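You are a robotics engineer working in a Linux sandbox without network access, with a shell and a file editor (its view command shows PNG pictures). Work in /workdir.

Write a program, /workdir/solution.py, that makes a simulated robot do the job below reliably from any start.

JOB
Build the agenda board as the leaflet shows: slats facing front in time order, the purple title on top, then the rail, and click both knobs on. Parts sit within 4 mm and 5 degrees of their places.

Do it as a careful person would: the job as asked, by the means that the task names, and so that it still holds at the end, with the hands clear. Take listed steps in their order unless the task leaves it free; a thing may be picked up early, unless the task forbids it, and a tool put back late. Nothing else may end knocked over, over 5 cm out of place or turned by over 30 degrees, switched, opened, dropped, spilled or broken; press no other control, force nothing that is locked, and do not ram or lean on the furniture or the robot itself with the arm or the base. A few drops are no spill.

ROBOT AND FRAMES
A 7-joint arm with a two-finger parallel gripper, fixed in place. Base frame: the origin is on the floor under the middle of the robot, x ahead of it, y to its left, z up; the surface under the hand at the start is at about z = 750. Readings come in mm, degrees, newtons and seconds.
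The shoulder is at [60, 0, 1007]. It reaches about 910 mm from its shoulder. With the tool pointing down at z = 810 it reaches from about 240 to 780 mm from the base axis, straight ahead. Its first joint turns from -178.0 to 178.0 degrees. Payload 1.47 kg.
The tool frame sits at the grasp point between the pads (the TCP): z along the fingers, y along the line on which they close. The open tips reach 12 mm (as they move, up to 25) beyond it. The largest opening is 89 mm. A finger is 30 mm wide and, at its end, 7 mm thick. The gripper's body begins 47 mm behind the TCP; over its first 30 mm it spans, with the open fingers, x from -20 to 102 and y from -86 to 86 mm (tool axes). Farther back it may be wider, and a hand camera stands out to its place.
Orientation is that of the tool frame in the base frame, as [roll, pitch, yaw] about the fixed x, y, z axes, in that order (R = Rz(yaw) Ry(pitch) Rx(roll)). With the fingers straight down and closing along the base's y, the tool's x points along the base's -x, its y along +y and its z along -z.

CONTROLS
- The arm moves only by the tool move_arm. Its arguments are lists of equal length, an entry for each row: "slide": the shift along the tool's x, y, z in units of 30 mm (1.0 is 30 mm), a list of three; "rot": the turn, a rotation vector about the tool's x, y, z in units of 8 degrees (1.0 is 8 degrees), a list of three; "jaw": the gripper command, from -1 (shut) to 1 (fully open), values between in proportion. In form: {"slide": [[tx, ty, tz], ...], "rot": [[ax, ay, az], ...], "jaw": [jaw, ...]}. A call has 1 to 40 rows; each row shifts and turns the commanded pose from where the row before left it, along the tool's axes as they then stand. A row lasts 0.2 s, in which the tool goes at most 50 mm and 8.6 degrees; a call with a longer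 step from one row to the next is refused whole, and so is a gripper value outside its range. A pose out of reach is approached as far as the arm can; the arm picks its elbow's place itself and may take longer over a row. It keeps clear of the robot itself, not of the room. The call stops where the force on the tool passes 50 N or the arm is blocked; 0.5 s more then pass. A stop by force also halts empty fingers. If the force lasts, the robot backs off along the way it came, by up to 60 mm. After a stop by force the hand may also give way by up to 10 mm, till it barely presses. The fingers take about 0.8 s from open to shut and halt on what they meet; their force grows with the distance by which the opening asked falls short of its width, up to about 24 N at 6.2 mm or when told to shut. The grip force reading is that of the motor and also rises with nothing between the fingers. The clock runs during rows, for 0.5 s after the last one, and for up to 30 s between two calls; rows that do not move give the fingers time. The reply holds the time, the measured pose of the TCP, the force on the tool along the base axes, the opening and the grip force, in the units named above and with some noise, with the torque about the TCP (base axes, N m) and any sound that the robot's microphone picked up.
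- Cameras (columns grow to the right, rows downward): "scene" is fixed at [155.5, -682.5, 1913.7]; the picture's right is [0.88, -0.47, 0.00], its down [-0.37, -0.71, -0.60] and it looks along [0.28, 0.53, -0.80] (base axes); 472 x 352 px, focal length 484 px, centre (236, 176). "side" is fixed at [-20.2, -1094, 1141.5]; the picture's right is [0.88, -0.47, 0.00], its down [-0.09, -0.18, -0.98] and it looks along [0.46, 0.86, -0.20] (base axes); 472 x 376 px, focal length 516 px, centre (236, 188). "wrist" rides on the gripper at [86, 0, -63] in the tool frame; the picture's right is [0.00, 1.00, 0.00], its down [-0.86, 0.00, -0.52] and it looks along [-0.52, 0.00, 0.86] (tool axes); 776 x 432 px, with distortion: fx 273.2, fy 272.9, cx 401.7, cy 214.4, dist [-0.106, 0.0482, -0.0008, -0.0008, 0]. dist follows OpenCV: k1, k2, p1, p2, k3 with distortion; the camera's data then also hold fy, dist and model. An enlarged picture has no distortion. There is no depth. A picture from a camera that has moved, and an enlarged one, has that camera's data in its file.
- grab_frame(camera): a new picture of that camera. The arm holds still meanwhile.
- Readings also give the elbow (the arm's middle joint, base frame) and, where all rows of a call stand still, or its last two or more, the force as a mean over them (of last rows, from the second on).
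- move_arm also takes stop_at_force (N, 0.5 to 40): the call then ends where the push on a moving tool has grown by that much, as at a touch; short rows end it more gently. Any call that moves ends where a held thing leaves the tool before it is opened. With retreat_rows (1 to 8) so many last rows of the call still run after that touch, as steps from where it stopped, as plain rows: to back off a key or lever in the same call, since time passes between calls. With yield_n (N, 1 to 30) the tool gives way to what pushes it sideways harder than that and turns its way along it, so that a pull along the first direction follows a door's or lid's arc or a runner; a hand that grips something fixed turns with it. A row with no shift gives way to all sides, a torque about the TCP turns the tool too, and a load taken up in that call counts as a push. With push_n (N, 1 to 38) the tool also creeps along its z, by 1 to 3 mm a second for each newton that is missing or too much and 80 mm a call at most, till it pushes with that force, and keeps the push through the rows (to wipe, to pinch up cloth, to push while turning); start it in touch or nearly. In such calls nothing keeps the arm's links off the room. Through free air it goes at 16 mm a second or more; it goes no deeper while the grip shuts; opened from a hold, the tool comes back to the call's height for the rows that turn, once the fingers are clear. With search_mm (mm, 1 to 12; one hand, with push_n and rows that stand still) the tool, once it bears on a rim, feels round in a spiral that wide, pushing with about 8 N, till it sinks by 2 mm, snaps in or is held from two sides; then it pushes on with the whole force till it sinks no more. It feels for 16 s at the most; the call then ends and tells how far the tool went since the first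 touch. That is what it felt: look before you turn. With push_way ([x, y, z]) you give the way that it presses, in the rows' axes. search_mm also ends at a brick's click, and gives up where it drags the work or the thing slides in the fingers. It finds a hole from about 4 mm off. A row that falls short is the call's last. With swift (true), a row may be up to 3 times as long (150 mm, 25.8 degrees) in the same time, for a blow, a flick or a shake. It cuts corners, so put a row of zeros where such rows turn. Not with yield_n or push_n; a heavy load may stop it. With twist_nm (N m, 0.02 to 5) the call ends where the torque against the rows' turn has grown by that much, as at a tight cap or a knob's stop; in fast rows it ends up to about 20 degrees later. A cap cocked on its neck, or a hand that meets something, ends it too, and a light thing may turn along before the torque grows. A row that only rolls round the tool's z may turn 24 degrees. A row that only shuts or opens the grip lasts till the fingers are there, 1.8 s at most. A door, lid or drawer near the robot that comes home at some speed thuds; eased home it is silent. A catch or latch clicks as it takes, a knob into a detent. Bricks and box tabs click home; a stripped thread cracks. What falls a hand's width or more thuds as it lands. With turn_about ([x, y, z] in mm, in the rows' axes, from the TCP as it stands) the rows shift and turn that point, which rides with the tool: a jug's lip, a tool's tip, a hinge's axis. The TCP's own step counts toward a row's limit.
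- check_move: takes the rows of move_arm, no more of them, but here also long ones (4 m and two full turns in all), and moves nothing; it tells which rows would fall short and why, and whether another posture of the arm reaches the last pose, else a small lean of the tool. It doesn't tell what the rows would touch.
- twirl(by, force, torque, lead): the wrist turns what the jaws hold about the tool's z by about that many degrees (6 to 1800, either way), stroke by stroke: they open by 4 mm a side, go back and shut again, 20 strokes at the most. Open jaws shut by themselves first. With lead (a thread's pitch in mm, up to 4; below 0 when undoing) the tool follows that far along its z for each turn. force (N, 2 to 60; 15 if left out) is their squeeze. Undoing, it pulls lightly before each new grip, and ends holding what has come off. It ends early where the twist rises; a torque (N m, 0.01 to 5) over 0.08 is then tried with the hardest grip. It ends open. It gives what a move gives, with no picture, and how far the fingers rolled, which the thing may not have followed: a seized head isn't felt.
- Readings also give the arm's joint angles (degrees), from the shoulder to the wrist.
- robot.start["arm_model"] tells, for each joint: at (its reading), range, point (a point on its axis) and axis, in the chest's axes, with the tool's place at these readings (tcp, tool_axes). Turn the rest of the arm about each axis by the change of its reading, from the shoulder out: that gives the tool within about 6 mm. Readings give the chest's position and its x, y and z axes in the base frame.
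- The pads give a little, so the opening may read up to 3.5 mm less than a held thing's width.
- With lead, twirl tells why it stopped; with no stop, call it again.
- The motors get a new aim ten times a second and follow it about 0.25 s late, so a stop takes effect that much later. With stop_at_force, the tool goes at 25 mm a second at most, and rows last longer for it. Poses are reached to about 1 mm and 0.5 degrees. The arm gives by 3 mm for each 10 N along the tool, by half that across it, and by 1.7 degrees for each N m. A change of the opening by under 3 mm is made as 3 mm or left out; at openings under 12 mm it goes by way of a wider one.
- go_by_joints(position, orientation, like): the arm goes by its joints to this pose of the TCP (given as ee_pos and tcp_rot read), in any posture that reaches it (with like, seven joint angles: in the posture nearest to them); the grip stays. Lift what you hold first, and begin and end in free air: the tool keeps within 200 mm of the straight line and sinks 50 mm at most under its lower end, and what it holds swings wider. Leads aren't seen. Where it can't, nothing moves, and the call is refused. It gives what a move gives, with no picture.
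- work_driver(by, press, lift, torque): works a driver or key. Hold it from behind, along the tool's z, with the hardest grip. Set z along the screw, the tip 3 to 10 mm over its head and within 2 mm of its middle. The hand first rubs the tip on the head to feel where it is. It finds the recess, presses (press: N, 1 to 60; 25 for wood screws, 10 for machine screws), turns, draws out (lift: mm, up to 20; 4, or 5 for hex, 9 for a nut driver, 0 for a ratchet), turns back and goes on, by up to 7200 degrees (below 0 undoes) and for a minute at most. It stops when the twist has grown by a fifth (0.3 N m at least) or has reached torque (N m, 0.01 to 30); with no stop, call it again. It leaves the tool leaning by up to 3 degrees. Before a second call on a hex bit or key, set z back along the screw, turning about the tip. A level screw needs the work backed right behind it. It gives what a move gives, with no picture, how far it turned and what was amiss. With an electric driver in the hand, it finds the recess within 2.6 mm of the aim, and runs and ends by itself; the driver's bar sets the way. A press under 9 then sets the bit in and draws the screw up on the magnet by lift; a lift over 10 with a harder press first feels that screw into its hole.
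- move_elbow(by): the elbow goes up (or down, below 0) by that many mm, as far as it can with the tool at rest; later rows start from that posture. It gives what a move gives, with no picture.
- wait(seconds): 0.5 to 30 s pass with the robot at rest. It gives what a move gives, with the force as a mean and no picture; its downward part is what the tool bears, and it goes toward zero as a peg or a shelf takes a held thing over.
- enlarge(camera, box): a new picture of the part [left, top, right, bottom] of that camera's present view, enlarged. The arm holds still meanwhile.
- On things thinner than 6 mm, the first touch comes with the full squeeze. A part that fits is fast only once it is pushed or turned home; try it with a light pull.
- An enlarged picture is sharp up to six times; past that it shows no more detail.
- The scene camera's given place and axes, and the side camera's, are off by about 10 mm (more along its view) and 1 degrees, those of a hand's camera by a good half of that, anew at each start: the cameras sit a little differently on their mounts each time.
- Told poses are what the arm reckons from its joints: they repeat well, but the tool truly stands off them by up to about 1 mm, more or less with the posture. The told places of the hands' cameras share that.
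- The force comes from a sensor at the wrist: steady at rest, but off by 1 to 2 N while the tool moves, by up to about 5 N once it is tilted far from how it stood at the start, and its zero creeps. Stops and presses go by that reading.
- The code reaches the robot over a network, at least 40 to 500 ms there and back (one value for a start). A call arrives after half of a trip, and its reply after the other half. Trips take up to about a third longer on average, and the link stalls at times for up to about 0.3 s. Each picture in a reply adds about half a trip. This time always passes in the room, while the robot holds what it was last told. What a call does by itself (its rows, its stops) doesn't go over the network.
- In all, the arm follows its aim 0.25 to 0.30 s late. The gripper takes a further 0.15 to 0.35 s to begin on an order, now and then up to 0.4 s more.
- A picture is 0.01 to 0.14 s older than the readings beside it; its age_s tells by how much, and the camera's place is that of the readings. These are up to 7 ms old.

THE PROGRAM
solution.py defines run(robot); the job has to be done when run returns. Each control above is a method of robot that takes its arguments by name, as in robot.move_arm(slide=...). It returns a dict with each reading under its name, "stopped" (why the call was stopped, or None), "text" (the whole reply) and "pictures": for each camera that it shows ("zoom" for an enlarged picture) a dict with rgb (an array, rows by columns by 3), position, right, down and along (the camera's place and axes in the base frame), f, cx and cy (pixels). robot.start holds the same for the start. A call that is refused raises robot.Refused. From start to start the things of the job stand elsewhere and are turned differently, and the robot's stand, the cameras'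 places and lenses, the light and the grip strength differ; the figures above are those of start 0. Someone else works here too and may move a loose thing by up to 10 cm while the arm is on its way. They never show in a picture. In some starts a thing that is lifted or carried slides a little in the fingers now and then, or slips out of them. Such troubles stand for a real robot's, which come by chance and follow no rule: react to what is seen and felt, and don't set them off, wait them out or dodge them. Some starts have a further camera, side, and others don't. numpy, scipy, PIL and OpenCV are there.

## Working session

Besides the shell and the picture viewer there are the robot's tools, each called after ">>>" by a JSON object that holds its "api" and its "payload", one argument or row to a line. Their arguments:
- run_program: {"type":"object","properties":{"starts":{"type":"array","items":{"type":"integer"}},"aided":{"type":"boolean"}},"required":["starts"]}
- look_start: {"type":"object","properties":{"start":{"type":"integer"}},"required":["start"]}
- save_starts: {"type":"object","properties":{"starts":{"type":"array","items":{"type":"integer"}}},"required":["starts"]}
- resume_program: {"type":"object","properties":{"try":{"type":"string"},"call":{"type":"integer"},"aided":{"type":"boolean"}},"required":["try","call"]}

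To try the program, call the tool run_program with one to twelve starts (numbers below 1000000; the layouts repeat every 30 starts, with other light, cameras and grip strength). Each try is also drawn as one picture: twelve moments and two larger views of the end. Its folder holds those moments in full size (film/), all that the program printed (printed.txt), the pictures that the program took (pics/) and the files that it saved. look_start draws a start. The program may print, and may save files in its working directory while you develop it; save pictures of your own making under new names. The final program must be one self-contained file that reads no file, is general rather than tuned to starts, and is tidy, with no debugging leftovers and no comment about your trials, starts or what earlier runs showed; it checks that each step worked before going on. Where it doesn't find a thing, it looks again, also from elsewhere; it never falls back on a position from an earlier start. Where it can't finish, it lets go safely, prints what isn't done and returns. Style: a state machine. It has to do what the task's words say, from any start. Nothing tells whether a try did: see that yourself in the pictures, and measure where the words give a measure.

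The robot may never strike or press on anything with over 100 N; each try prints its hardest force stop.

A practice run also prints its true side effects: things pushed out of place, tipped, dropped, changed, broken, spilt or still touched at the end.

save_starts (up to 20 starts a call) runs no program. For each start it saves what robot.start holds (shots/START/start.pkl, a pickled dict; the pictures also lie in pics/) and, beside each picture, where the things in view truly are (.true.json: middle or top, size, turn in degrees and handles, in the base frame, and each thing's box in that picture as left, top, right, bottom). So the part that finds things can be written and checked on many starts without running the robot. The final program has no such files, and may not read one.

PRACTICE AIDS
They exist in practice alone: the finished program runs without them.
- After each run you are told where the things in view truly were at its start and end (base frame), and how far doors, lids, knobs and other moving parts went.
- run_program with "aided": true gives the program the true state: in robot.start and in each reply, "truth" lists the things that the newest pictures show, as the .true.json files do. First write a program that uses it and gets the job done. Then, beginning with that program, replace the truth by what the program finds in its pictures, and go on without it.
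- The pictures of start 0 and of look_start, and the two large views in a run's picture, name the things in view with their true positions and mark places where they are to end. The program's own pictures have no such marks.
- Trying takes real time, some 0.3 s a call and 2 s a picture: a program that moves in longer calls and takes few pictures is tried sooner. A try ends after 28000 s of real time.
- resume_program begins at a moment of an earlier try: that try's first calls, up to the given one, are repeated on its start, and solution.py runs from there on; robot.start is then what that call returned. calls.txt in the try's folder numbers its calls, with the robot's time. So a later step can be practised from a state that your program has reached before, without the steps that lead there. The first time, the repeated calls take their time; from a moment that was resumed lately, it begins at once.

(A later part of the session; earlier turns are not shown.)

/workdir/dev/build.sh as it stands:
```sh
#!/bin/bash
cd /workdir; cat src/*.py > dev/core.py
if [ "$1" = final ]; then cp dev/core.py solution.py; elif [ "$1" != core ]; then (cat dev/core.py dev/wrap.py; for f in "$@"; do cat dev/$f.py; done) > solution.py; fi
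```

```bash
cd /workdir; sed -n 320,620p src/g_builder.py; cat dev/wrap.py dev/inject.py dev/exp1.py
```

```text
            self.arm.unfold(NEUTRAL)
        name = self.step.name
        leads, loose = self.leads[name], self.loose[name]
        while leads and len(loose) < (self.needed(name) if name == "post" else 1):
            at = self.examine(leads[0])
            leads.pop(0)
            if at is not None and all(difference(at, other)[0] > 15 for other in loose):
                loose.append(at)
        if not loose:
            raise Trouble(f"the {name} was not found")
        return State.PLAN

    # Moving a part

    def placing(self, grip, besides=None):
        """The part's pose in its place that suits the grasp best, and the strain there."""
        return easiest(self.kind, grip, self.plinth @ self.step.seat, self.step.rise,
                       self.obstacles(besides=besides))

    def plan(self):
        """Chooses the part and the grasp, and whether it has to be grasped anew on the way."""
        kind, options = self.kind, []
        for at in self.loose[self.step.name]:
            obstacles = self.obstacles(besides=at)
            clutter = self.plan_view.clutter(at[:3, 3]) if kind is KNOBS else NOTHING
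            placing = {grip: self.placing(grip, at)[1] for grip in kind.grasps}
            detour = REGRASP_COST + min(grip.cost + cost for grip, cost in placing.items())
            for grip in kind.grasps + kind.fetching:
                source, cost = easiest(kind, grip, grip.tipped(at), kind.lift, obstacles, clutter)
                onward = placing.get(grip, np.inf)
                move = Move(grip, source @ inv(grip.tipped(np.eye(4))), onward < detour)
                options.append((grip.cost + cost + min(onward, detour), move))
        cost, self.move = min(options, key=lambda option: option[0])
        if cost == np.inf:
            raise Trouble(f"the {self.step.name} or its place is out of reach")
        return State.PICK

    def pick(self):
        """Makes sure from close by that the part is still there, grips it and lifts it."""
        arm, name, move, grip = self.arm, self.step.name, self.move, self.move.grasp
        arm.set_opening(grip.opening)
        self.travel(raised(grip.tipped(move.source) @ grip.frame, max(grip.hover, self.kind.lift)))
        self.clear_height = arm.aim[2, 3]
        source = self.measure(arm.close_picture(self.in_front(move.source), 10), move.source)
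        if source is None:
            raise Trouble(f"the {name} is no longer there")
        goal = grip.tipped(level(*source[:3, 3], bearing(source[:3, 0]))) @ grip.frame
        if not arm.slide(raised(goal, grip.hover - 2), goal, step=5, stop_at_force=4):
            raise Trouble(f"the fingers touched something beside the {name}")
        arm.set_opening(0)
        if not grip.width - 3.5 < arm.width < grip.width + 1.5:
            raise Trouble(f"the fingers missed the {name}")
        error = inv(arm.tool) @ grip.tipped(source) @ grip.frame
        if not arm.slide(raised(arm.aim, self.kind.lift), step=5, stop_at_force=12):
            raise Trouble(f"the {name} {'slipped out' if arm.empty else 'did not come free'}")
        self.held = pose(error[:3, 3] * (1, 0, 1), turn_of(error) * (0, 1, 0)) @ inv(grip.frame)
        self.loose[name] = [at for at in self.loose[name] if difference(at, source)[0] > 12]
        move.source = source
        return State.GAUGE

    def gauge(self):
        """Looks at the part in the hand, and lifts it further if it has slid down."""
        underside = self.underside()
        self.measure_held()
        self.keep_height(underside)
        return State.CARRY if self.move.direct and not self.barely_held() else State.SET_DOWN

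    def carry(self):
        """Takes the part to just above its place, a little aside so that the place shows."""
        move, grip = self.move, self.move.grasp
        if max(difference(inv(self.held), grip.frame)) > 4:
            grip = replace(grip, frame=inv(self.held))
        move.place, cost = self.placing(grip)
        if cost == np.inf:
            move.direct = False
            return State.SET_DOWN
        goal = raised(move.place, self.step.rise) @ inv(self.held)
        heading, (forward, sideways, up) = heading_of(goal), self.kind.peek
        sideways *= np.sign(toward(heading + 90) @ (SHOULDER - goal[:3, 3]))
        shift = forward * toward(heading) + sideways * toward(heading + 90) + up * UP
        self.travel(within_reach(pose(shift) @ goal))
        self.clear_height = goal[2, 3]
        return State.INSERT

    def align(self):
        """Measures the held part and its place in one picture; returns the place."""
        arm, place, underside = self.arm, self.move.place, self.underside()
        ahead = place[:3, 3] + 20 * toward(heading_of(arm.tool))
        post = min((self.plinth @ seat for seat in POST_SEATS), key=lambda at: norm(at[:2, 3] - ahead[:2]))
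        points = mapped(post, box_corners((-12, 12), (-9, 9), (POST_HEIGHT, POST.high[2])))
        landmarks = [(POST, post, 5)]
        if self.kind is POSTS:
            points = mapped(place, box_corners((-30, 30), (-56, 56), (12,)))
            landmarks = [(PLINTH, self.plinth, 5)]
        elif self.kind is KNOBS:
            landmarks = [(RAIL, raised(self.plinth, POST_TOP), 5), (POST, post, 1.2)]
        picture = self.measure_held(points)
        if self.barely_held():
            raise Trouble(f"the {self.step.name} has slid in the fingers")
        middle, shift = points.mean(axis=0), np.eye(4)
        for shape, anchor, span in landmarks:
            others = [*arm.tool @ self.held @ self.kind.shape.boxes,
                      *shift @ (NOTHING if shape is PLINTH else self.things(besides=anchor))]
            at, support = locate([picture], shape, shift @ anchor, (span, span, 0, 0, 0, 0),
                                 (span, span, span / 7, 0.1, 0.1, span / 10), others, shift @ level(*middle))
            if support < 0.45:
                self.plinth_seen = self.troubled is not State.INSERT
                raise Trouble("the board doesn't show where it was")
            shift = pose(mapped(at @ inv(anchor), middle) - middle)
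        self.keep_height(underside)
        return shift @ place

    def insert(self):
        """Puts the part into its place."""
        place = self.align()
        seated = self.thread_slat(place) if self.kind is SLATS else self.feel_in(place)
        if not seated:
            raise Trouble(f"the {self.step.name} stopped short of its place")
        if self.kind is KNOBS:
            self.click()
        return State.RELEASE

    def approach(self, *goals):
        if not self.arm.slide(*goals, step=5, stop_at_force=4):
            raise Trouble(f"the {self.step.name} was stopped above its place")

    def feel_in(self, place):
        """Lowers the part; if it stops on a rim, tries again a little to each side."""
        arm, above = self.arm, raised(place, self.step.rise - 5) @ inv(self.held)
        self.approach(raised(above, 5), above)
        arm.settle(above, self.held[:3, 3])
        above, aside = arm.aim, 2.2 if self.kind is KNOBS else 1.4
        for turn in (0, 180, 90, 270):
            if self.lower(place):
                return True
            if above[2, 3] - arm.tool[2, 3] > 11:
                return False
            arm.slide(above, pose(aside * toward(heading_of(above) + turn)) @ above, step=5)
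        return self.lower(place)

    def thread_slat(self, place):
        """Dips the end below the camera into its groove, pushes it home there to make room,
        then lets the other end in and lowers the slat."""
        arm = self.arm
        side = np.sign(place[:3, 0] @ toward(heading_of(arm.tool)))
        corner = level(side * SLAT.high[0])
        mouth = raised(place, POST_TOP + TABLE - place[2, 3]) @ corner
        start, dipped, home, flat, threaded = [
            mouth @ level(side * forward, 0, height) @ pitched(side * pitch) @ inv(self.held @ corner)
            for forward, height, pitch in ((-3, 4, 8), (-3, -6, 8), (0, -6, 8), (0.7, -9, 0), (0, -13, 0))]

        def glide(origin, *goals):
            return arm.slide(*arm.aim @ inv(origin) @ goals, step=2, stop_at_force=3.5)

        self.approach(start)
        arm.settle(start, (self.held @ corner)[:3, 3])
        if not glide(start, dipped):
            return False
        glide(dipped, home)
        return glide(home, flat, threaded) and self.lower(place)

    def lower(self, place, beyond=2.0):
        """Lowers the part until it rests; whether it has gone all the way down."""
        arm, seated = self.arm, (place @ inv(self.held))[2, 3]
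        for force, allowed in ((5, 2.5), (9, 7)):
            arm.slide(raised(arm.aim, seated - arm.tool[2, 3] - beyond), step=5, stop_at_force=force)
            if arm.empty:
                raise Trouble(f"the {self.step.name} slipped out")
            if arm.tool[2, 3] - seated < allowed:
                return True
        return False

    def click(self):
        """Presses the knob home, harder if no click is heard."""
        arm = self.arm
        arm.sounds = ""
        for force in (19, 32):
            if arm.slide(raised(arm.aim, -force - 3), step=2, stop_at_force=force):
                arm.slide(raised(arm.aim, arm.tool[2, 3] - arm.aim[2, 3]), step=4)
            if "snap" in arm.sounds:
                return
        raise Trouble("the knob did not click")

    def let_go(self, at, rise):
        """Opens the fingers and rises clear of the part, which is then thought to be at `at`."""
        arm, grip = self.arm, self.move.grasp
        arm.set_opening(grip.opening)
        self.held = None
        self.leads[self.step.name].insert(0, at)
        arm.slide(raised(arm.aim, max(grip.hover, rise)), step=20)

    def release(self):
        """Lets go, once a picture shows that the part has not tipped in the fingers."""
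        arm = self.arm
        if self.kind in (POSTS, RAILS):
            self.measure_held(others=self.things())
            if (arm.tool @ self.held)[2, 2] < np.cos(np.radians(3.5)):
                raise Trouble(f"the {self.step.name} has tipped on its way in")
        self.let_go(self.move.place, self.step.rise)
        return State.CHECK

    def check(self):
        """Looks at the board from the front: the part has to show in its place."""
        step, place = self.step, self.plinth @ self.step.seat
        front = bearing(-self.plinth[:3, 1])
        step.done = any(self.measure(self.look_at(self.kind.shape, place, 15, front + turn), place)
                        is not None for turn in (0, 45, -45))
        self.leads[step.name].pop(0)
        if not step.done:
            raise Trouble(f"the {step.name} is not in its place")
        self.setbacks, self.troubled = 0, None
        return State.FINISH if self.step is None else State.FIND

    def free_spot(self):
        """A bare spot of the table where the held part can stand and be grasped for its place."""
        kind, obstacles = self.kind, self.obstacles()
        grips = [replace(self.move.grasp, frame=inv(self.held)),
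                 min(kind.grasps, key=lambda grip: grip.cost + self.placing(grip)[1])]
        spots = np.array([level(x, y, TABLE, yaw) for x in range(380, 621, 40)
                          for y in range(-360, 361, 40) for yaw in range(0, 360, 30)])
        outline = np.array([mapped(spot, kind.shape.points[::12]) for spot in spots])
        room = self.plan_view.clearance(outline).min(axis=1)
        cost, spot = min(((200 / free + difference(spot, self.plinth)[0] / 300
                           + sum(easiest(kind, grip, spot, kind.lift + 15, obstacles)[1] for grip in grips),
                           spot) for spot, free in zip(spots, room) if free > 25),
                         key=lambda option: option[0], default=(np.inf, None))
        if cost == np.inf:
            raise Trouble("there is no free spot on the table")
        return spot

    def set_down(self):
        """Stands the part on the table, or puts it back if it is still over where it was."""
        arm, place = self.arm, self.move.source
        still_there = norm((arm.tool @ self.held - place)[:2, 3]) < 8 and (
            self.move.direct or self.barely_held())
        if not still_there:
            if self.kind is not RAILS:
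                place = self.free_spot()
            self.travel(raised(place, self.kind.lift + 15) @ inv(self.held))
            self.gauge()
        self.clear_height = arm.aim[2, 3]
        self.approach(raised(place, self.kind.lift) @ inv(self.held))
        if not self.lower(place, beyond=8):
            raise Trouble(f"the {self.step.name} can't be set down there")
        self.let_go(place, 0)
        self.setbacks += 1
        return self.next_try()

    # When something goes wrong

    def next_try(self):
        if self.setbacks > PATIENCE:
            return State.FINISH
        name = self.step.name
        self.leads[name][:0], self.loose[name] = self.loose[name], []
        return State.FIND if self.plinth_seen and self.leads[name] else State.SURVEY

    def recover(self):
        """Draws the hand back and takes the step up again where that makes sense."""
        arm = self.arm
        if self.held is not None and arm.empty:
            at_board = self.troubled in (State.INSERT, State.RELEASE)
            self.let_go(self.move.place if at_board else self.move.source, 0)
            if at_board and self.kind is not KNOBS:
                arm.rise_to(self.clear_height)
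                return State.CHECK
        if self.held is None and self.move is not None:
            arm.set_opening(max(arm.opening, self.move.grasp.opening))
        arm.rise_to(self.clear_height)
        if self.held is None:
            return self.next_try()
        worth_retrying = self.plinth_seen and self.troubled is not State.GAUGE and self.setbacks % 3
        return State.GAUGE if worth_retrying else State.SET_DOWN

    def finish(self):
        """Leaves the hand empty and clear, and tells what is not done."""
        missing = [step.name for step in self.steps if not step.done]
        print("Not done: " + ", ".join(missing) if missing else "The agenda board is built.")
        if self.held is not None:
            with contextlib.suppress(self.arm.robot.Refused):
                self.arm.slide(raised(self.arm.aim, TABLE - self.underside()), step=5, stop_at_force=5)
                self.let_go(self.arm.tool @ self.held, 60)
        return State.DONE


def run(robot):
    Builder(robot).run()


# ======================= dev instrumentation =======================
import pickle as _pk, time as _time, traceback as _tb
np.set_printoptions(precision=2, suppress=True, linewidth=200)
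_LOG = open('log.txt', 'w', buffering=1)
_N = dict(call=0, loc=0, pic=0, t=0.0, t0=_time.time())
def log(*a): print(*a, file=_LOG)
def _fmt(T): return f'{T[:3,3]} r{Rotation.from_matrix(T[:3,:3]).as_euler("xyz",degrees=True)}'
_SH = {id(v): k for k, v in globals().items() if isinstance(v, Shape)}
def overlay(pic, shape, frames, others=()):
    im = pic.rgb[:, :, ::-1].copy()
    for fr, col in frames:
        s = Sight(pic, shape, fr, others)
        for u, v in pic.project(mapped(inv(pic.camera) @ fr, s.points)) if len(s.points) else ():
            cv2.circle(im, (int(u * 16), int(v * 16)), 14, col, -1, cv2.LINE_AA, 4)
    return im
def _dump(pic):
    d = dict(pic.__dict__); d.pop('tones'); d['rgb'] = cv2.imencode('.png', pic.rgb)[1]; return d
_locate = locate
def locate(pictures, shape, guess, span, sigma, others=(), pivot=None, tones=None):
    t = _time.time(); at, sup = _locate(pictures, shape, guess, span, sigma, others, pivot, tones)
    _N['loc'] += 1; n = f"L{_N['loc']:03d}_{_SH.get(id(shape))}"
    P = pivot if pivot is not None else guess @ pose(shape.middle); d = inv(P) @ at @ inv(guess) @ P
    log(f'  {n} sup {sup:.2f} d {d[:3,3]} r {turn_of(d)} at {_fmt(at)} {_time.time()-t:.1f}s')
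    cv2.imwrite(n + '.jpg', overlay(pictures[0], shape, [(guess, (0, 0, 255)), (at, (0, 255, 0))], others))
    _pk.dump(dict(pics=[_dump(p) for p in pictures], shape=_SH.get(id(shape)), guess=guess, span=span, sigma=sigma, others=others, pivot=pivot,
                  tones=tones is not None, name=_B.step.name if _B.step else None, white=_B.plan_view.colour, at=at, sup=sup), open(n + '.pkl', 'wb'))
    return at, sup
_calibrate = calibrate
def calibrate(*a):
    r = _calibrate(*a); log('  calib', r[0][:3, 3], turn_of(r[0]), _fmt(r[1]), round(r[2], 2)); return r
_con = Sight.contrast
def _con2(*a):
    r = _con(*a); log('  contrast', round(float(r), 2)); return r
Sight.contrast = _con2
_pc = print_contrast
def print_contrast(*a):
    r = _pc(*a); log('  print', round(float(r), 3)); return r
_spot = Survey.spot
def _spot2(self, *a, **k):
    t = _time.time(); r = _spot(self, *a, **k); log('  spot', a[0], ' '.join(f'({p[0,3]:.0f},{p[1,3]:.0f},{bearing(p[:3,0]):.0f})' for p in r[:5]), f'{_time.time()-t:.1f}s'); return r
Survey.spot = _spot2
_route = plan_route
def plan_route(*a, **k):
    t = _time.time(); r = _route(*a, **k)
    log('  route', None if r is None else [l[-1][:3, 3].round() for l in r], f'{_time.time()-t:.1f}s'); return r
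class _Proxy:
    def __init__(s, r): s._r = r; s.start = r.start; s.Refused = r.Refused
    def __getattr__(s, n):
        f = getattr(s._r, n)
        def g(**k):
            r = f(**k); _N['call'] += 1
            if 'ee_pos' in r:
                _N['t'] = r['time']
                log(f"   #{_N['call']} {r['time']} {n[:4]}{len(k.get('slide',()))} {k.get('stop_at_force','')} {r['ee_pos']} {r['tcp_rot']} F{r['contact_force']} w{r['width']} j{[round(j) for j in r['joint angles']]} e{[round(j) for j in r['elbow']]} {r.get('heard','')} {(r['stopped'] or '')[:70]}")
            else:
                p = list(r['pictures'].values())[0]; log(f"   #{_N['call']} {n} {k.get('box','')} {p['rgb'].shape} f{p['f']}")
            for t in (r.get('truth') or ()) if _N.get('truth', 1) else ():
                key = (t['name'], tuple(t['centre']), t.get('yaw'), t.get('tilt'))
                if key not in _SEEN and any(w in t['name'] for w in ('slat', 'post', 'rail', 'knob', 'plinth')): _SEEN.add(key); log('     truth', *key)
            return r
        return g
_SEEN = set()
for _s in State:
    if hasattr(Builder, _s.name.lower()):
        def _w(f, nm):
            def g(self):
                log(f"== {nm} {self.step.name if self.step else ''} call {_N['call']} real {_time.time()-_N['t0']:.0f}")
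                try: r = f(self)
                except Trouble as e: log('!! TROUBLE', nm, e); raise
                if nm == 'SURVEY': _pk.dump([_dump(p) for p in self.plan_view.pictures], open(f'survey{self.surveys}.pkl', 'wb'))
                if nm == 'STUDY': _pk.dump((self.arm.mount, self.plinth, self.plan_view.colour), open('study.pkl', 'wb'))
                if nm == 'PLAN' and self.move: log('  grasp', _fmt(self.move.grasp.frame), 'lean', self.move.grasp.lean, 'direct', self.move.direct)
                return r
            return g
        setattr(Builder, _s.name.lower(), _w(getattr(Builder, _s.name.lower()), _s.name))
def run(robot):
    global _B
    _B = Builder(_Proxy(robot))
    try: _B.run()
    except Exception: log(_tb.format_exc()); print(_tb.format_exc()[-600:])
    log('END real', round(_time.time() - _N['t0']), 'sim', _N['t'])

# ======================= dev fault injection: open the jaws during a carry =======================
_RNG = None; _DROP = dict(armed=False, left=None)
def _choose(rng): return {}
_carry = Builder.carry
def _carry2(self):
    global _RNG
    if _RNG is None:
        _RNG = np.random.default_rng(int(abs(self.plinth[0, 3] * 1000))); _DROP['left'] = _choose(_RNG); log('drops', _DROP['left'])
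    i = self.steps.index(self.step)
    _DROP['armed'] = _DROP['left'].get(i, 0) > 0
    if _DROP['armed']: _DROP['left'][i] -= 1
    try: return _carry(self)
    finally: _DROP['armed'] = False
Builder.carry = _carry2
_travel = Arm.travel
def _travel2(self, goal, obstacles, load=NOTHING):
    if not _DROP['armed']: return _travel(self, goal, obstacles, load)
    _DROP['armed'] = False
    legs = plan_route(self.aim, goal, np.concatenate([finger_boxes(self.width), load]), obstacles)
    keys = [p for poses in legs for p in poses[::-2][::-1]]
    rows = [row for a, b in zip([self.aim, *keys], keys) for row in line_between(a, b, 48, 8)]
    k = int(_RNG.integers(2, len(rows) + 1)); rows = np.array(rows[:k])
    steps = inv(np.array([self.aim, *rows[:-1]])) @ rows
    jaw = [-1.0] * k; jaw[-3:] = [2 * (self.width + 9) / FULL_OPENING - 1] * len(jaw[-3:])
    self._note(self.robot.move_arm(slide=(steps[:, :3, 3] / 30).tolist(), rot=[(turn_of(s) / 8).tolist() for s in steps], jaw=jaw))
    self.aim = rows[-1]; self.follow([self.aim] * 4); self.follow([self.aim] * 4)
    log('DROPPED', _B.step.name, k, _fmt(self.tool @ _B.held))
    raise Trouble("injected drop")
Arm.travel = _travel2
def _choose(rng):
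    if rng.random() < 0.0: return {}
    return {i: 1 for i in (2, 4, 6, 8, 9, 10, 11)}
_rec = Builder.recover
def _rec2(self):
    if self.held is not None and self.arm.empty:
        self.held = None; self.arm.set_opening(89); self.step.done = True; self.setbacks = 0
        while self.step and self.steps.index(self.step) in (3, 5, 7): self.step.done = True
        if self.step is None:
            for s in self.steps[2:]: s.done = False
            for _ in range(3): self.survey()
            return State.DONE
        return State.FIND
    return _rec(self)
Builder.recover = _rec2
```

```bash
cd /workdir/dev; ./build.sh; tail -5 ../solution.py; cat scan.py; cat slips.py; cat lg.sh; cat ed.py
```

```text
    global _B
    _B = Builder(_Proxy(robot))
    try: _B.run()
    except Exception: log(_tb.format_exc()); print(_tb.format_exc()[-600:])
    log('END real', round(_time.time() - _N['t0']), 'sim', _N['t'])
# per run: low supports, big in-hand shifts, troubles, stops
import sys,glob,re
for pat in sys.argv[1:]:
  for f in sorted(glob.glob(f'/workdir/runs/{pat}/log.txt'),key=lambda f:int(re.findall(r'start(\d+)',f)[0])):
    st='';out=[];el=0;last=None
    for l in open(f):
        if l.startswith('=='): st=' '.join(l.split()[1:3])
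        m=re.match(r'  (L\d+)_(\w+) sup ([\d.]+) d \[(.*?)\] r \[(.*?)\]',l)
        if m:
            d=[float(x) for x in m[4].split()]; r=[float(x) for x in m[5].split()]; s=st.split()[0]
            if float(m[3])<.6 and s not in('FIND','STUDY'): out.append(f'{st}:{m[1]}={m[3]}')
            elif s not in('FIND','STUDY') and (max(map(abs,d))>3.5 or max(map(abs,r))>3): out.append(f'{st}:{m[1]} d{[round(x) for x in d]} r{[round(x) for x in r]}'.replace(', ',','))
        if l.startswith('!!'): out.append('!!'+l[10:].strip()[:44])
        if 'left the tool' in l or 'passed its limit' in l or 'blocked' in l or 'thud' in l: out.append(st+':'+l.split()[0]+l[l.rfind(']')+1:].rstrip()[:50])
        if ' move0 ' in l: el+=1
        if 'direct False' in l: out.append(st+' hop')
        if 'Traceback' in l: out.append('CRASH')
    print(f.split('/')[-2],f'elbow{el}',' | '.join(out[:22]))
# true in-hand changes: tool-to-part offset along each held period
import sys,glob,re,numpy as np
from scipy.spatial.transform import Rotation as R
for pat in sys.argv[1:]:
  for f in sorted(glob.glob(f'/workdir/runs/{pat}/log.txt'),key=lambda f:int(re.findall(r'start(\d+)',f)[0])):
    known={};st=nm='';ref=None;out=[];picks=0;T=None;w=99;t0=0;ev=[]
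    for l in open(f):
        if l.startswith('=='): p=l.split(); st,nm=p[1],p[2]
        m=re.match(r'   #(\d+) ([\d.]+) \w+ +[\d.]* \[(.*?)\] \[(.*?)\] F\[.*?\] w([\d.]+)',l)
        if m:
            T=(np.array(eval(m[3])),R.from_euler('xyz',eval(m[4]),degrees=True)); wn=float(m[5]); n=m[1]; t=float(m[2])
            if st=='PICK' and 'move1 ' in l and 1.5<wn<w-8 and wn<27 and w<50:
                picks+=1; c=[v for v in known.get(nm,[]) ]; c=min(c[-6:],key=lambda v:np.linalg.norm(v-T[0])) if c else None
                ref=None if c is None else T[1].inv().apply(c-T[0]); t0=t; w0=wn; z0=T[0][2]
            elif 'left the tool' in l: out.append(f'OUT {nm}/{st}#{n} pick{picks} {t-t0:.1f}s h{T[0][2]-z0:.0f}'); ref=None
            elif wn>w+5: ref=None
            w=wn
        m=re.match(r'     truth (.*) \((.*)\) (\S+) (\S+)',l)
        if m:
            k=[x for x in m[1].split() if x in('post','knob','rail','blue','teal','green','yellow','orange','red','purple')]
            if not k: continue
            c=np.array(eval(m[2])); known.setdefault(k[0],[]).append(c)
            if ref is not None and k[0]==nm:
                o=T[1].inv().apply(c-T[0])
                if 4<np.linalg.norm(o-ref)<45: out.append(f'slide {nm}/{st}#{n} pick{picks} {t-t0:.1f}s h{T[0][2]-z0:.0f} {T[1].apply(o-ref).round()} tilt{m[4]} w{w0}>{w}'); ref=o
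    print(f.split('/')[-2],picks,' | '.join(out[:5]))
#!/bin/bash
# lg.sh run from_regex nlines
grep -A${3:-30} -m1 -E "$2" /workdir/runs/$1/log.txt | sed -E 's/ j\[[^]]*\] e\[[^]]*\]//; s/  +/ /g; s/, /,/g; s/\[ /[/g; s/ [0-9.]+s$//' | grep -v -E "^ route" | cut -c1-${4:-150}
def sub(f,a,b,n=1):
    f='/workdir/'+(f if '/' in f else 'src/'+{'a':'a_geometry','b':'b_vision','c':'c_survey','d':'d_motion','e':'e_arm','f':'f_grasps','g':'g_builder'}[f]+'.py')
    s=open(f).read(); assert a in s,(f,a); open(f,'w').write(s.replace(a,b) if n==0 else s.replace(a,b,n))
```

>>> {"api": "run_program", "payload": {
  "starts": [80,84,68,77,78,60,61,62,63,64,65,66]
}}

```text
start 80: the program ran to its end; ended at 775 s after 345 calls; force stops 0; side effects: none; picture: runs/017_start80/film.png
truly, at the start (base frame, mm): agenda plinth middle [619.0, 56.0, 768.0], turned 1.0 degrees; grooved post middle [691.0, -67.0, 864.0], turned -87.0 degrees; grooved post middle [695.0, -126.0, 864.0], turned 93.0 degrees; blue slat middle [642.0, 275.0, 768.0], turned -109.0 degrees; teal slat middle [738.0, 242.0, 768.0], turned -109.0 degrees; green slat middle [578.0, 298.0, 768.0], turned -109.0 degrees; yellow slat middle [674.0, 264.0, 768.0], turned -109.0 degrees; orange slat middle [546.0, 309.0, 768.0], turned -109.0 degrees; red slat middle [706.0, 253.0, 768.0], turned -109.0 degrees; purple slat middle [610.0, 287.0, 768.0], turned -109.0 degrees; top rail middle [545.0, -191.0, 768.0], turned -96.0 degrees; black knob middle [765.0, -96.0, 763.0], turned 53.0 degrees; black knob middle [732.0, -249.0, 763.0], turned 62.0 degrees; rail rest middle [545.0, -191.0, 757.0], turned -96.0 degrees; post block middle [693.0, -96.0, 768.0], turned -87.0 degrees
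truly, at the end (base frame, mm): agenda plinth middle [619.0, 56.0, 768.0], turned 1.0 degrees; grooved post middle [513.0, 55.0, 866.0], turned 1.0 degrees; grooved post middle [725.0, 57.0, 866.0], turned -179.0 degrees; blue slat middle [619.0, 56.0, 798.0], turned 1.0 degrees; teal slat middle [619.0, 56.0, 822.0], turned 1.0 degrees; green slat middle [618.0, 56.0, 846.0], turned 1.0 degrees; yellow slat middle [618.0, 56.0, 870.0], turned 1.0 degrees; orange slat middle [618.0, 56.0, 894.0], turned 1.0 degrees; red slat middle [618.0, 56.0, 918.0], turned 1.0 degrees; purple slat middle [618.0, 56.0, 942.0], turned 1.0 degrees; top rail middle [618.0, 55.0, 959.0], turned 0.0 degrees; black knob middle [509.0, 55.0, 976.0], turned 68.0 degrees; black knob middle [729.0, 57.0, 976.0], turned 78.0 degrees; rail rest middle [545.0, -191.0, 757.0], turned -96.0 degrees; post block middle [693.0, -96.0, 768.0], turned -87.0 degrees
FIND: the knob was not found
The agenda board is built.

start 84: the program ran to its end; ended at 512 s after 299 calls; force stops 0; side effects: none; picture: runs/017_start84/film.png
truly, at the start (base frame, mm): agenda plinth middle [443.0, 36.0, 768.0], turned -108.0 degrees; grooved post middle [621.0, -42.0, 864.0], turned -61.0 degrees; grooved post middle [651.0, -94.0, 864.0], turned 119.0 degrees; blue slat middle [482.0, 328.0, 768.0], turned -94.0 degrees; teal slat middle [584.0, 320.0, 768.0], turned -94.0 degrees; green slat middle [414.0, 333.0, 768.0], turned -94.0 degrees; yellow slat middle [516.0, 325.0, 768.0], turned -94.0 degrees; orange slat middle [380.0, 335.0, 768.0], turned -94.0 degrees; red slat middle [550.0, 323.0, 768.0], turned -94.0 degrees; purple slat middle [448.0, 330.0, 768.0], turned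 -94.0 degrees; top rail middle [477.0, -298.0, 768.0], turned -77.0 degrees; black knob middle [610.0, -276.0, 763.0], turned 85.0 degrees; black knob middle [615.0, -327.0, 763.0], turned 119.0 degrees; rail rest middle [477.0, -298.0, 757.0], turned -77.0 degrees; post block middle [636.0, -68.0, 768.0], turned -61.0 degrees; red plug middle [598.0, -485.0, 756.0], turned -90.0 degrees
truly, at the end (base frame, mm): agenda plinth middle [443.0, 36.0, 768.0], turned -108.0 degrees; grooved post middle [411.0, -66.0, 866.0], turned 73.0 degrees; grooved post middle [474.0, 137.0, 866.0], turned -108.0 degrees; blue slat middle [443.0, 37.0, 798.0], turned -108.0 degrees; teal slat middle [443.0, 36.0, 822.0], turned -108.0 degrees; green slat middle [442.0, 36.0, 846.0], turned -108.0 degrees; yellow slat middle [442.0, 35.0, 870.0], turned -108.0 degrees; orange slat middle [442.0, 35.0, 894.0], turned -107.0 degrees; red slat middle [443.0, 36.0, 918.0], turned -107.0 degrees; purple slat middle [443.0, 36.0, 942.0], turned -107.0 degrees; top rail middle [442.0, 35.0, 959.0], turned 73.0 degrees; black knob middle [409.0, -69.0, 976.0], turned -128.0 degrees; black knob middle [476.0, 141.0, 976.0], turned -123.0 degrees; post block middle [636.0, -68.0, 768.0], turned -61.0 degrees; rail rest middle [477.0, -298.0, 757.0], turned -77.0 degrees
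The agenda board is built.

start 68: the program ran to its end; ended at 511 s after 207 calls; force stops 0; side effects: none; picture: runs/017_start68/film.png
truly, at the start (base frame, mm): agenda plinth middle [520.0, 138.0, 768.0], turned 17.0 degrees; grooved post middle [660.0, -36.0, 864.0], turned -74.0 degrees; grooved post middle [676.0, -94.0, 864.0], turned 106.0 degrees; blue slat middle [538.0, 456.0, 768.0], turned -92.0 degrees; teal slat middle [640.0, 452.0, 768.0], turned -92.0 degrees; green slat middle [470.0, 458.0, 768.0], turned -92.0 degrees; yellow slat middle [572.0, 454.0, 768.0], turned -92.0 degrees; orange slat middle [436.0, 459.0, 768.0], turned -92.0 degrees; red slat middle [606.0, 453.0, 768.0], turned -92.0 degrees; purple slat middle [504.0, 457.0, 768.0], turned -92.0 degrees; top rail middle [504.0, -146.0, 768.0], turned -105.0 degrees; black knob middle [629.0, -161.0, 763.0], turned 114.0 degrees; black knob middle [685.0, -230.0, 763.0], turned -168.0 degrees; rail rest middle [504.0, -146.0, 757.0], turned -105.0 degrees; post block middle [668.0, -65.0, 768.0], turned -74.0 degrees
truly, at the end (base frame, mm): agenda plinth middle [520.0, 138.0, 768.0], turned 17.0 degrees; grooved post middle [621.0, 170.0, 866.0], turned -162.0 degrees; grooved post middle [596.0, 31.0, 858.0], turned 151.0 degrees; blue slat middle [538.0, 456.0, 768.0], turned -92.0 degrees; teal slat middle [640.0, 452.0, 768.0], turned -92.0 degrees; green slat middle [470.0, 458.0, 768.0], turned -92.0 degrees; yellow slat middle [572.0, 454.0, 768.0], turned -92.0 degrees; orange slat middle [436.0, 459.0, 768.0], turned -92.0 degrees; red slat middle [606.0, 453.0, 768.0], turned -92.0 degrees; purple slat middle [504.0, 457.0, 768.0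], turned -92.0 degrees; top rail middle [504.0, -146.0, 768.0], turned -105.0 degrees; black knob middle [629.0, -161.0, 763.0], turned 114.0 degrees; black knob middle [685.0, -230.0, 763.0], turned -168.0 degrees; slat rack middle [538.0, 456.0, 757.0], turned -92.0 degrees
CARRY: the arm was stopped on its way
FIND: the post was not found
FIND: the post was not found
FIND: the post was not found
FIND: the post was not found
FIND: the post was not found
FIND: the post was not found
FIND: the post was not found
FIND: the post was not found
Not done: post, blue, teal, green, yellow, orange, red, purple, rail, knob, knob

start 77: the program ran to its end; ended at 509 s after 300 calls; force stops 0; side effects: none; picture: runs/017_start77/film.png
truly, at the start (base frame, mm): agenda plinth middle [503.0, 157.0, 768.0], turned -172.0 degrees; grooved post middle [613.0, -106.0, 864.0], turned -91.0 degrees; grooved post middle [612.0, -166.0, 864.0], turned 89.0 degrees; blue slat middle [600.0, 416.0, 768.0], turned -55.0 degrees; teal slat middle [684.0, 474.0, 768.0], turned -55.0 degrees; green slat middle [544.0, 377.0, 768.0], turned -55.0 degrees; yellow slat middle [628.0, 436.0, 768.0], turned -55.0 degrees; orange slat middle [517.0, 358.0, 768.0], turned -55.0 degrees; red slat middle [656.0, 455.0, 768.0], turned -55.0 degrees; purple slat middle [572.0, 397.0, 768.0], turned -55.0 degrees; top rail middle [518.0, -88.0, 768.0], turned -81.0 degrees; black knob middle [677.0, -75.0, 763.0], turned 79.0 degrees; black knob middle [684.0, -228.0, 763.0], turned 26.0 degrees; slat rack middle [600.0, 416.0, 757.0], turned -55.0 degrees; rail rest middle [518.0, -88.0, 757.0], turned -81.0 degrees
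truly, at the end (base frame, mm): agenda plinth middle [503.0, 157.0, 768.0], turned -172.0 degrees; grooved post middle [397.0, 142.0, 866.0], turned 8.0 degrees; grooved post middle [608.0, 172.0, 866.0], turned -172.0 degrees; blue slat middle [503.0, 157.0, 798.0], turned -172.0 degrees; teal slat middle [504.0, 157.0, 822.0], turned -172.0 degrees; green slat middle [504.0, 157.0, 846.0], turned -172.0 degrees; yellow slat middle [503.0, 157.0, 870.0], turned -172.0 degrees; orange slat middle [504.0, 157.0, 894.0], turned -172.0 degrees; red slat middle [504.0, 157.0, 918.0], turned -172.0 degrees; purple slat middle [504.0, 157.0, 942.0], turned -172.0 degrees; top rail middle [503.0, 157.0, 959.0], turned 8.0 degrees; black knob middle [393.0, 141.0, 976.0], turned 87.0 degrees; black knob middle [612.0, 173.0, 976.0], turned 49.0 degrees
The agenda board is built.

start 78: the program ran to its end; ended at 642 s after 361 calls; force stops 0; side effects: none; picture: runs/017_start78/film.png
truly, at the start (base frame, mm): agenda plinth middle [616.0, 261.0, 768.0], turned -12.0 degrees; grooved post middle [749.0, 10.0, 864.0], turned -85.0 degrees; grooved post middle [755.0, -50.0, 864.0], turned 95.0 degrees; blue slat middle [500.0, 484.0, 768.0], turned -84.0 degrees; teal slat middle [601.0, 494.0, 768.0], turned -84.0 degrees; green slat middle [432.0, 478.0, 768.0], turned -84.0 degrees; yellow slat middle [533.0, 488.0, 768.0], turned -84.0 degrees; orange slat middle [398.0, 474.0, 768.0], turned -84.0 degrees; red slat middle [567.0, 491.0, 768.0], turned -84.0 degrees; purple slat middle [466.0, 481.0, 768.0], turned -84.0 degrees; top rail middle [483.0, -17.0, 768.0], turned -74.0 degrees; black knob middle [580.0, -8.0, 763.0],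 turned 122.0 degrees; black knob middle [543.0, -195.0, 763.0], turned 124.0 degrees; rail rest middle [483.0, -17.0, 757.0], turned -74.0 degrees
truly, at the end (base frame, mm): agenda plinth middle [616.0, 261.0, 768.0], turned -12.0 degrees; grooved post middle [512.0, 282.0, 866.0], turned -12.0 degrees; grooved post middle [720.0, 239.0, 866.0], turned 168.0 degrees; blue slat middle [615.0, 261.0, 798.0], turned -12.0 degrees; teal slat middle [616.0, 261.0, 822.0], turned -12.0 degrees; green slat middle [616.0, 261.0, 846.0], turned -12.0 degrees; yellow slat middle [615.0, 261.0, 870.0], turned -12.0 degrees; orange slat middle [616.0, 261.0, 894.0], turned -12.0 degrees; red slat middle [616.0, 261.0, 918.0], turned -12.0 degrees; purple slat middle [616.0, 261.0, 942.0], turned -12.0 degrees; top rail middle [616.0, 260.0, 959.0], turned -12.0 degrees; black knob middle [508.0, 283.0, 976.0], turned 131.0 degrees; black knob middle [724.0, 238.0, 976.0], turned 52.0 degrees; rail rest middle [483.0, -17.0, 757.0], turned -74.0 degrees; slat rack middle [499.0, 484.0, 757.0], turned -84.0 degrees; post block middle [752.0, -20.0, 768.0], turned -85.0 degrees
PICK: the knob is no longer there
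FIND: the knob was not found
The agenda board is built.

start 60: the program ran to its end; ended at 557 s after 307 calls; force stops 0; side effects: none; picture: runs/017_start60/film.png
truly, at the start (base frame, mm): agenda plinth middle [499.0, 106.0, 768.0], turned 172.0 degrees; grooved post middle [617.0, -56.0, 864.0], turned -113.0 degrees; grooved post middle [593.0, -112.0, 864.0], turned 67.0 degrees; blue slat middle [540.0, 317.0, 768.0], turned -81.0 degrees; teal slat middle [641.0, 332.0, 768.0], turned -81.0 degrees; green slat middle [473.0, 307.0, 768.0], turned -81.0 degrees; yellow slat middle [574.0, 322.0, 768.0], turned -81.0 degrees; orange slat middle [439.0, 302.0, 768.0], turned -81.0 degrees; red slat middle [607.0, 327.0, 768.0], turned -81.0 degrees; purple slat middle [506.0, 312.0, 768.0], turned -81.0 degrees; top rail middle [523.0, -277.0, 768.0], turned -62.0 degrees; black knob middle [746.0, -294.0, 763.0], turned 177.0 degrees; black knob middle [702.0, -355.0, 763.0], turned -126.0 degrees; post block middle [605.0, -84.0, 768.0], turned -113.0 degrees; slat rack middle [540.0, 317.0, 757.0], turned -81.0 degrees
truly, at the end (base frame, mm): agenda plinth middle [499.0, 106.0, 768.0], turned 172.0 degrees; grooved post middle [604.0, 92.0, 866.0], turned 172.0 degrees; grooved post middle [393.0, 120.0, 866.0], turned -8.0 degrees; blue slat middle [499.0, 106.0, 798.0], turned 172.0 degrees; teal slat middle [499.0, 106.0, 822.0], turned 172.0 degrees; green slat middle [499.0, 106.0, 846.0], turned 172.0 degrees; yellow slat middle [499.0, 106.0, 870.0], turned 172.0 degrees; orange slat middle [499.0, 106.0, 894.0], turned 172.0 degrees; red slat middle [499.0, 106.0, 918.0], turned 172.0 degrees; purple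 slat middle [499.0, 106.0, 942.0], turned 172.0 degrees; top rail middle [499.0, 105.0, 959.0], turned -8.0 degrees; black knob middle [608.0, 91.0, 976.0], turned -160.0 degrees; black knob middle [390.0, 121.0, 976.0], turned -104.0 degrees; slat rack middle [540.0, 317.0, 757.0], turned -81.0 degrees
The agenda board is built.

start 61: the program ran to its end; ended at 573 s after 320 calls; force stops 0; side effects: none; picture: runs/017_start61/film.png
truly, at the start (base frame, mm): agenda plinth middle [528.0, 186.0, 768.0], turned 175.0 degrees; grooved post middle [723.0, -6.0, 864.0], turned -123.0 degrees; grooved post middle [690.0, -56.0, 864.0], turned 57.0 degrees; blue slat middle [534.0, 413.0, 768.0], turned -58.0 degrees; teal slat middle [620.0, 467.0, 768.0], turned -58.0 degrees; green slat middle [477.0, 377.0, 768.0], turned -58.0 degrees; yellow slat middle [563.0, 431.0, 768.0], turned -58.0 degrees; orange slat middle [448.0, 359.0, 768.0], turned -58.0 degrees; red slat middle [592.0, 449.0, 768.0], turned -58.0 degrees; purple slat middle [505.0, 395.0, 768.0], turned -58.0 degrees; top rail middle [495.0, -158.0, 768.0], turned -108.0 degrees; black knob middle [593.0, -48.0, 763.0], turned 88.0 degrees; black knob middle [777.0, -173.0, 763.0], turned 104.0 degrees; rail rest middle [495.0, -158.0, 757.0], turned -108.0 degrees
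truly, at the end (base frame, mm): agenda plinth middle [528.0, 186.0, 768.0], turned 175.0 degrees; grooved post middle [634.0, 177.0, 866.0], turned 175.0 degrees; grooved post middle [422.0, 195.0, 866.0], turned -5.0 degrees; blue slat middle [528.0, 186.0, 798.0], turned 175.0 degrees; teal slat middle [528.0, 186.0, 822.0], turned 175.0 degrees; green slat middle [528.0, 186.0, 846.0], turned 175.0 degrees; yellow slat middle [529.0, 186.0, 870.0], turned 175.0 degrees; orange slat middle [529.0, 186.0, 894.0], turned 175.0 degrees; red slat middle [528.0, 186.0, 918.0], turned 175.0 degrees; purple slat middle [529.0, 186.0, 942.0], turned 175.0 degrees; top rail middle [528.0, 186.0, 959.0], turned -5.0 degrees; black knob middle [638.0, 176.0, 976.0], turned 83.0 degrees; black knob middle [418.0, 195.0, 976.0], turned 117.0 degrees; slat rack middle [535.0, 413.0, 757.0], turned -58.0 degrees
PICK: the knob is no longer there
FIND: the knob was not found
The agenda board is built.

start 62: the program ran to its end; ended at 632 s after 365 calls; force stops 0; side effects: mic control is still touched; picture: runs/017_start62/film.png
truly, at the start (base frame, mm): agenda plinth middle [621.0, 288.0, 768.0], turned -177.0 degrees; grooved post middle [661.0, 163.0, 864.0], turned -54.0 degrees; grooved post middle [696.0, 115.0, 864.0], turned 126.0 degrees; blue slat middle [473.0, 511.0, 768.0], turned -113.0 degrees; teal slat middle [566.0, 471.0, 768.0], turned -113.0 degrees; green slat middle [410.0, 538.0, 768.0], turned -113.0 degrees; yellow slat middle [504.0, 497.0, 768.0], turned -113.0 degrees; orange slat middle [379.0, 551.0, 768.0], turned -113.0 degrees; red slat middle [535.0, 484.0, 768.0], turned -113.0 degrees; purple slat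 middle [441.0, 524.0, 768.0], turned -113.0 degrees; top rail middle [576.0, 19.0, 768.0], turned -90.0 degrees; black knob middle [682.0, 9.0, 763.0], turned 89.0 degrees; black knob middle [735.0, -103.0, 763.0], turned -110.0 degrees; rail rest middle [576.0, 19.0, 757.0], turned -90.0 degrees; post block middle [679.0, 139.0, 768.0], turned -54.0 degrees; red plug middle [598.0, -185.0, 756.0], turned -90.0 degrees
truly, at the end (base frame, mm): agenda plinth middle [621.0, 288.0, 768.0], turned -177.0 degrees; grooved post middle [514.0, 282.0, 866.0], turned 3.0 degrees; grooved post middle [726.0, 294.0, 866.0], turned -177.0 degrees; blue slat middle [620.0, 288.0, 798.0], turned -177.0 degrees; teal slat middle [620.0, 288.0, 822.0], turned -177.0 degrees; green slat middle [621.0, 288.0, 846.0], turned -177.0 degrees; yellow slat middle [620.0, 288.0, 870.0], turned -177.0 degrees; orange slat middle [621.0, 288.0, 894.0], turned -177.0 degrees; red slat middle [621.0, 288.0, 918.0], turned -177.0 degrees; purple slat middle [621.0, 288.0, 942.0], turned -177.0 degrees; top rail middle [620.0, 288.0, 959.0], turned -177.0 degrees; black knob middle [731.0, 295.0, 976.0], turned 92.0 degrees; black knob middle [796.0, -129.0, 763.0], turned -114.0 degrees; control unit middle [721.0, -238.0, 789.0], turned -90.0 degrees; red plug middle [598.0, -185.0, 756.0], turned -90.0 degrees; grey plug middle [598.0, -275.0, 756.0], turned -90.0 degrees
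PICK: the knob is no longer there
FIND: the knob was not found
PICK: the fingers touched something beside the knob
PICK: the fingers touched something beside the knob
PICK: the fingers touched something beside the knob
PICK: the fingers touched something beside the knob
PICK: the fingers touched something beside the knob
PICK: the fingers touched something beside the knob
PICK: the fingers touched something beside the knob
Not done: knob

start 63: the program ran to its end; ended at 532 s after 313 calls; force stops 0; side effects: none; picture: runs/017_start63/film.png
truly, at the start (base frame, mm): agenda plinth middle [555.0, 265.0, 768.0], turned -22.0 degrees; grooved post middle [687.0, 45.0, 864.0], turned -94.0 degrees; grooved post middle [683.0, -15.0, 864.0], turned 86.0 degrees; blue slat middle [496.0, 510.0, 768.0], turned -104.0 degrees; teal slat middle [595.0, 486.0, 768.0], turned -104.0 degrees; green slat middle [430.0, 526.0, 768.0], turned -104.0 degrees; yellow slat middle [529.0, 502.0, 768.0], turned -104.0 degrees; orange slat middle [397.0, 534.0, 768.0], turned -104.0 degrees; red slat middle [562.0, 494.0, 768.0], turned -104.0 degrees; purple slat middle [463.0, 518.0, 768.0], turned -104.0 degrees; top rail middle [534.0, -62.0, 768.0], turned -115.0 degrees; black knob middle [705.0, -117.0, 763.0], turned -83.0 degrees; black knob middle [786.0, -171.0, 763.0], turned 67.0 degrees; rail rest middle [534.0, -62.0, 757.0], turned -115.0 degrees; post block middle [685.0, 15.0, 768.0], turned -94.0 degrees
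truly, at the end (base frame, mm): agenda plinth middle [555.0, 265.0, 768.0], turned -22.0 degrees; grooved post middle [653.0, 225.0, 866.0], turned 158.0 degrees; grooved post middle [456.0, 305.0, 866.0], turned -22.0 degrees; blue slat middle [555.0, 266.0, 798.0], turned -22.0 degrees; teal slat middle [554.0, 265.0, 822.0], turned -22.0 degrees; green slat middle [554.0, 265.0, 846.0], turned -22.0 degrees; yellow slat middle [555.0, 265.0, 870.0], turned -22.0 degrees; orange slat middle [555.0, 266.0, 894.0], turned -22.0 degrees; red slat middle [555.0, 266.0, 918.0], turned -22.0 degrees; purple slat middle [555.0, 266.0, 942.0], turned -22.0 degrees; top rail middle [556.0, 266.0, 959.0], turned 158.0 degrees; black knob middle [657.0, 224.0, 976.0], turned -105.0 degrees; black knob middle [453.0, 307.0, 976.0], turned 60.0 degrees; slat rack middle [499.0, 509.0, 757.0], turned -104.0 degrees; rail rest middle [534.0, -62.0, 757.0], turned -115.0 degrees; post block middle [685.0, 15.0, 768.0], turned -94.0 degrees
FIND: the knob was not found
INSERT: the board doesn't show where it was
The agenda board is built.

start 64: the program ran to its end; ended at 714 s after 367 calls; force stops 0; side effects: none; picture: runs/017_start64/film.png
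truly, at the start (base frame, mm): agenda plinth middle [586.0, 166.0, 768.0], turned 171.0 degrees; grooved post middle [696.0, -10.0, 864.0], turned -86.0 degrees; grooved post middle [700.0, -70.0, 864.0], turned 94.0 degrees; blue slat middle [492.0, 364.0, 768.0], turned -94.0 degrees; teal slat middle [594.0, 357.0, 768.0], turned -94.0 degrees; green slat middle [425.0, 368.0, 768.0], turned -94.0 degrees; yellow slat middle [526.0, 361.0, 768.0], turned -94.0 degrees; orange slat middle [391.0, 370.0, 768.0], turned -94.0 degrees; red slat middle [560.0, 359.0, 768.0], turned -94.0 degrees; purple slat middle [458.0, 366.0, 768.0], turned -94.0 degrees; top rail middle [558.0, -119.0, 768.0], turned -59.0 degrees; black knob middle [762.0, -184.0, 763.0], turned 96.0 degrees; black knob middle [768.0, -293.0, 763.0], turned 69.0 degrees; rail rest middle [558.0, -119.0, 757.0], turned -59.0 degrees; red plug middle [598.0, -385.0, 756.0], turned -90.0 degrees; post block middle [698.0, -40.0, 768.0], turned -86.0 degrees
truly, at the end (base frame, mm): agenda plinth middle [586.0, 166.0, 768.0], turned 171.0 degrees; grooved post middle [481.0, 182.0, 866.0], turned -9.0 degrees; grooved post middle [693.0, 150.0, 866.0], turned 171.0 degrees; blue slat middle [587.0, 166.0, 798.0], turned 171.0 degrees; teal slat middle [587.0, 166.0, 822.0], turned 171.0 degrees; green slat middle [587.0, 166.0, 846.0], turned 171.0 degrees; yellow slat middle [588.0, 166.0, 870.0], turned 171.0 degrees; orange slat middle [588.0, 166.0, 894.0], turned 171.0 degrees; red slat middle [589.0, 166.0, 918.0], turned 171.0 degrees; purple slat middle [589.0, 165.0, 942.0], turned 171.0 degrees; top rail middle [591.0, 166.0, 969.0], turned -9.0 degrees; black knob middle [420.0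, -238.0, 763.0], turned -38.0 degrees; black knob middle [700.0, 149.0, 977.0], turned 105.0 degrees; rail rest middle [558.0, -119.0, 757.0], turned -59.0 degrees; red plug middle [598.0, -385.0, 756.0], turned -90.0 degrees; grey plug middle [598.0, -475.0, 756.0], turned -90.0 degrees
FIND: the knob was not found
INSERT: the knob was stopped above its place
INSERT: the knob was stopped above its place
INSERT: the knob was stopped above its place
INSERT: the knob was stopped above its place
INSERT: the knob was stopped above its place
INSERT: the knob was stopped above its place
Not done: knob

start 65: the program ran to its end; ended at 856 s after 474 calls; force stops 0; side effects: none; picture: runs/017_start65/film.png
truly, at the start (base frame, mm): agenda plinth middle [483.0, 118.0, 768.0], turned 134.0 degrees; grooved post middle [683.0, -11.0, 864.0], turned -55.0 degrees; grooved post middle [717.0, -60.0, 864.0], turned 125.0 degrees; blue slat middle [618.0, 388.0, 768.0], turned -90.0 degrees; teal slat middle [720.0, 388.0, 768.0], turned -90.0 degrees; green slat middle [550.0, 388.0, 768.0], turned -90.0 degrees; yellow slat middle [652.0, 388.0, 768.0], turned -90.0 degrees; orange slat middle [516.0, 388.0, 768.0], turned -90.0 degrees; red slat middle [686.0, 388.0, 768.0], turned -90.0 degrees; purple slat middle [584.0, 388.0, 768.0], turned -90.0 degrees; top rail middle [524.0, -187.0, 768.0], turned -113.0 degrees; black knob middle [775.0, -135.0, 763.0], turned -8.0 degrees; black knob middle [708.0, -222.0, 763.0], turned 102.0 degrees; rail rest middle [524.0, -187.0, 757.0], turned -113.0 degrees; post block middle [700.0, -36.0, 768.0], turned -55.0 degrees
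truly, at the end (base frame, mm): agenda plinth middle [483.0, 118.0, 768.0], turned 134.0 degrees; grooved post middle [409.0, 195.0, 866.0], turned -46.0 degrees; grooved post middle [556.0, 42.0, 866.0], turned 134.0 degrees; blue slat middle [483.0, 118.0, 798.0], turned 134.0 degrees; teal slat middle [482.0, 119.0, 822.0], turned 134.0 degrees; green slat middle [482.0, 119.0, 846.0], turned 134.0 degrees; yellow slat middle [482.0, 119.0, 870.0], turned 133.0 degrees; orange slat middle [483.0, 118.0, 894.0], turned 133.0 degrees; red slat middle [482.0, 118.0, 918.0], turned 133.0 degrees; purple slat middle [482.0, 118.0, 942.0], turned 134.0 degrees; top rail middle [483.0, 119.0, 959.0], turned 134.0 degrees; black knob middle [406.0, 199.0, 976.0], turned -39.0 degrees; black knob middle [559.0, 39.0, 976.0], turned 71.0 degrees; slat rack middle [620.0, 388.0, 757.0], turned -90.0 degrees
INSERT: the post stopped short of its place
INSERT: the post stopped short of its place
INSERT: the post stopped short of its place
INSERT: the blue stopped short of its place
INSERT: the rail has slid in the fingers
FIND: the knob was not found
The agenda board is built.

start 66: the program ran to its end; ended at 654 s after 309 calls; force stops 0; side effects: none; picture: runs/017_start66/film.png
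truly, at the start (base frame, mm): agenda plinth middle [566.0, 149.0, 768.0], turned 59.0 degrees; grooved post middle [789.0, 5.0, 864.0], turned -107.0 degrees; grooved post middle [772.0, -52.0, 864.0], turned 73.0 degrees; blue slat middle [524.0, 438.0, 768.0], turned -83.0 degrees; teal slat middle [625.0, 451.0, 768.0], turned -83.0 degrees; green slat middle [457.0, 429.0, 768.0], turned -83.0 degrees; yellow slat middle [558.0, 443.0, 768.0], turned -83.0 degrees; orange slat middle [423.0, 425.0, 768.0], turned -83.0 degrees; red slat middle [592.0, 447.0, 768.0], turned -83.0 degrees; purple slat middle [490.0, 434.0, 768.0], turned -83.0 degrees; top rail middle [576.0, -159.0, 768.0], turned -104.0 degrees; black knob middle [678.0, -219.0, 763.0], turned 54.0 degrees; black knob middle [674.0, -269.0, 763.0], turned 119.0 degrees
truly, at the end (base frame, mm): agenda plinth middle [566.0, 149.0, 768.0], turned 59.0 degrees; grooved post middle [620.0, 239.0, 866.0], turned -121.0 degrees; grooved post middle [510.0, 58.0, 866.0], turned 58.0 degrees; blue slat middle [566.0, 148.0, 798.0], turned 59.0 degrees; teal slat middle [566.0, 149.0, 822.0], turned 59.0 degrees; green slat middle [566.0, 148.0, 846.0], turned 59.0 degrees; yellow slat middle [566.0, 149.0, 870.0], turned 59.0 degrees; orange slat middle [566.0, 149.0, 894.0], turned 59.0 degrees; red slat middle [566.0, 149.0, 918.0], turned 59.0 degrees; purple slat middle [566.0, 149.0, 942.0], turned 59.0 degrees; top rail middle [566.0, 148.0, 959.0], turned 59.0 degrees; black knob middle [508.0, 54.0, 976.0], turned -170.0 degrees; black knob middle [623.0, 243.0, 976.0], turned -129.0 degrees; rail rest middle [576.0, -159.0, 757.0], turned -104.0 degrees; post block middle [781.0, -23.0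, 768.0], turned -107.0 degrees
FIND: the orange was not found
The agenda board is built.
```

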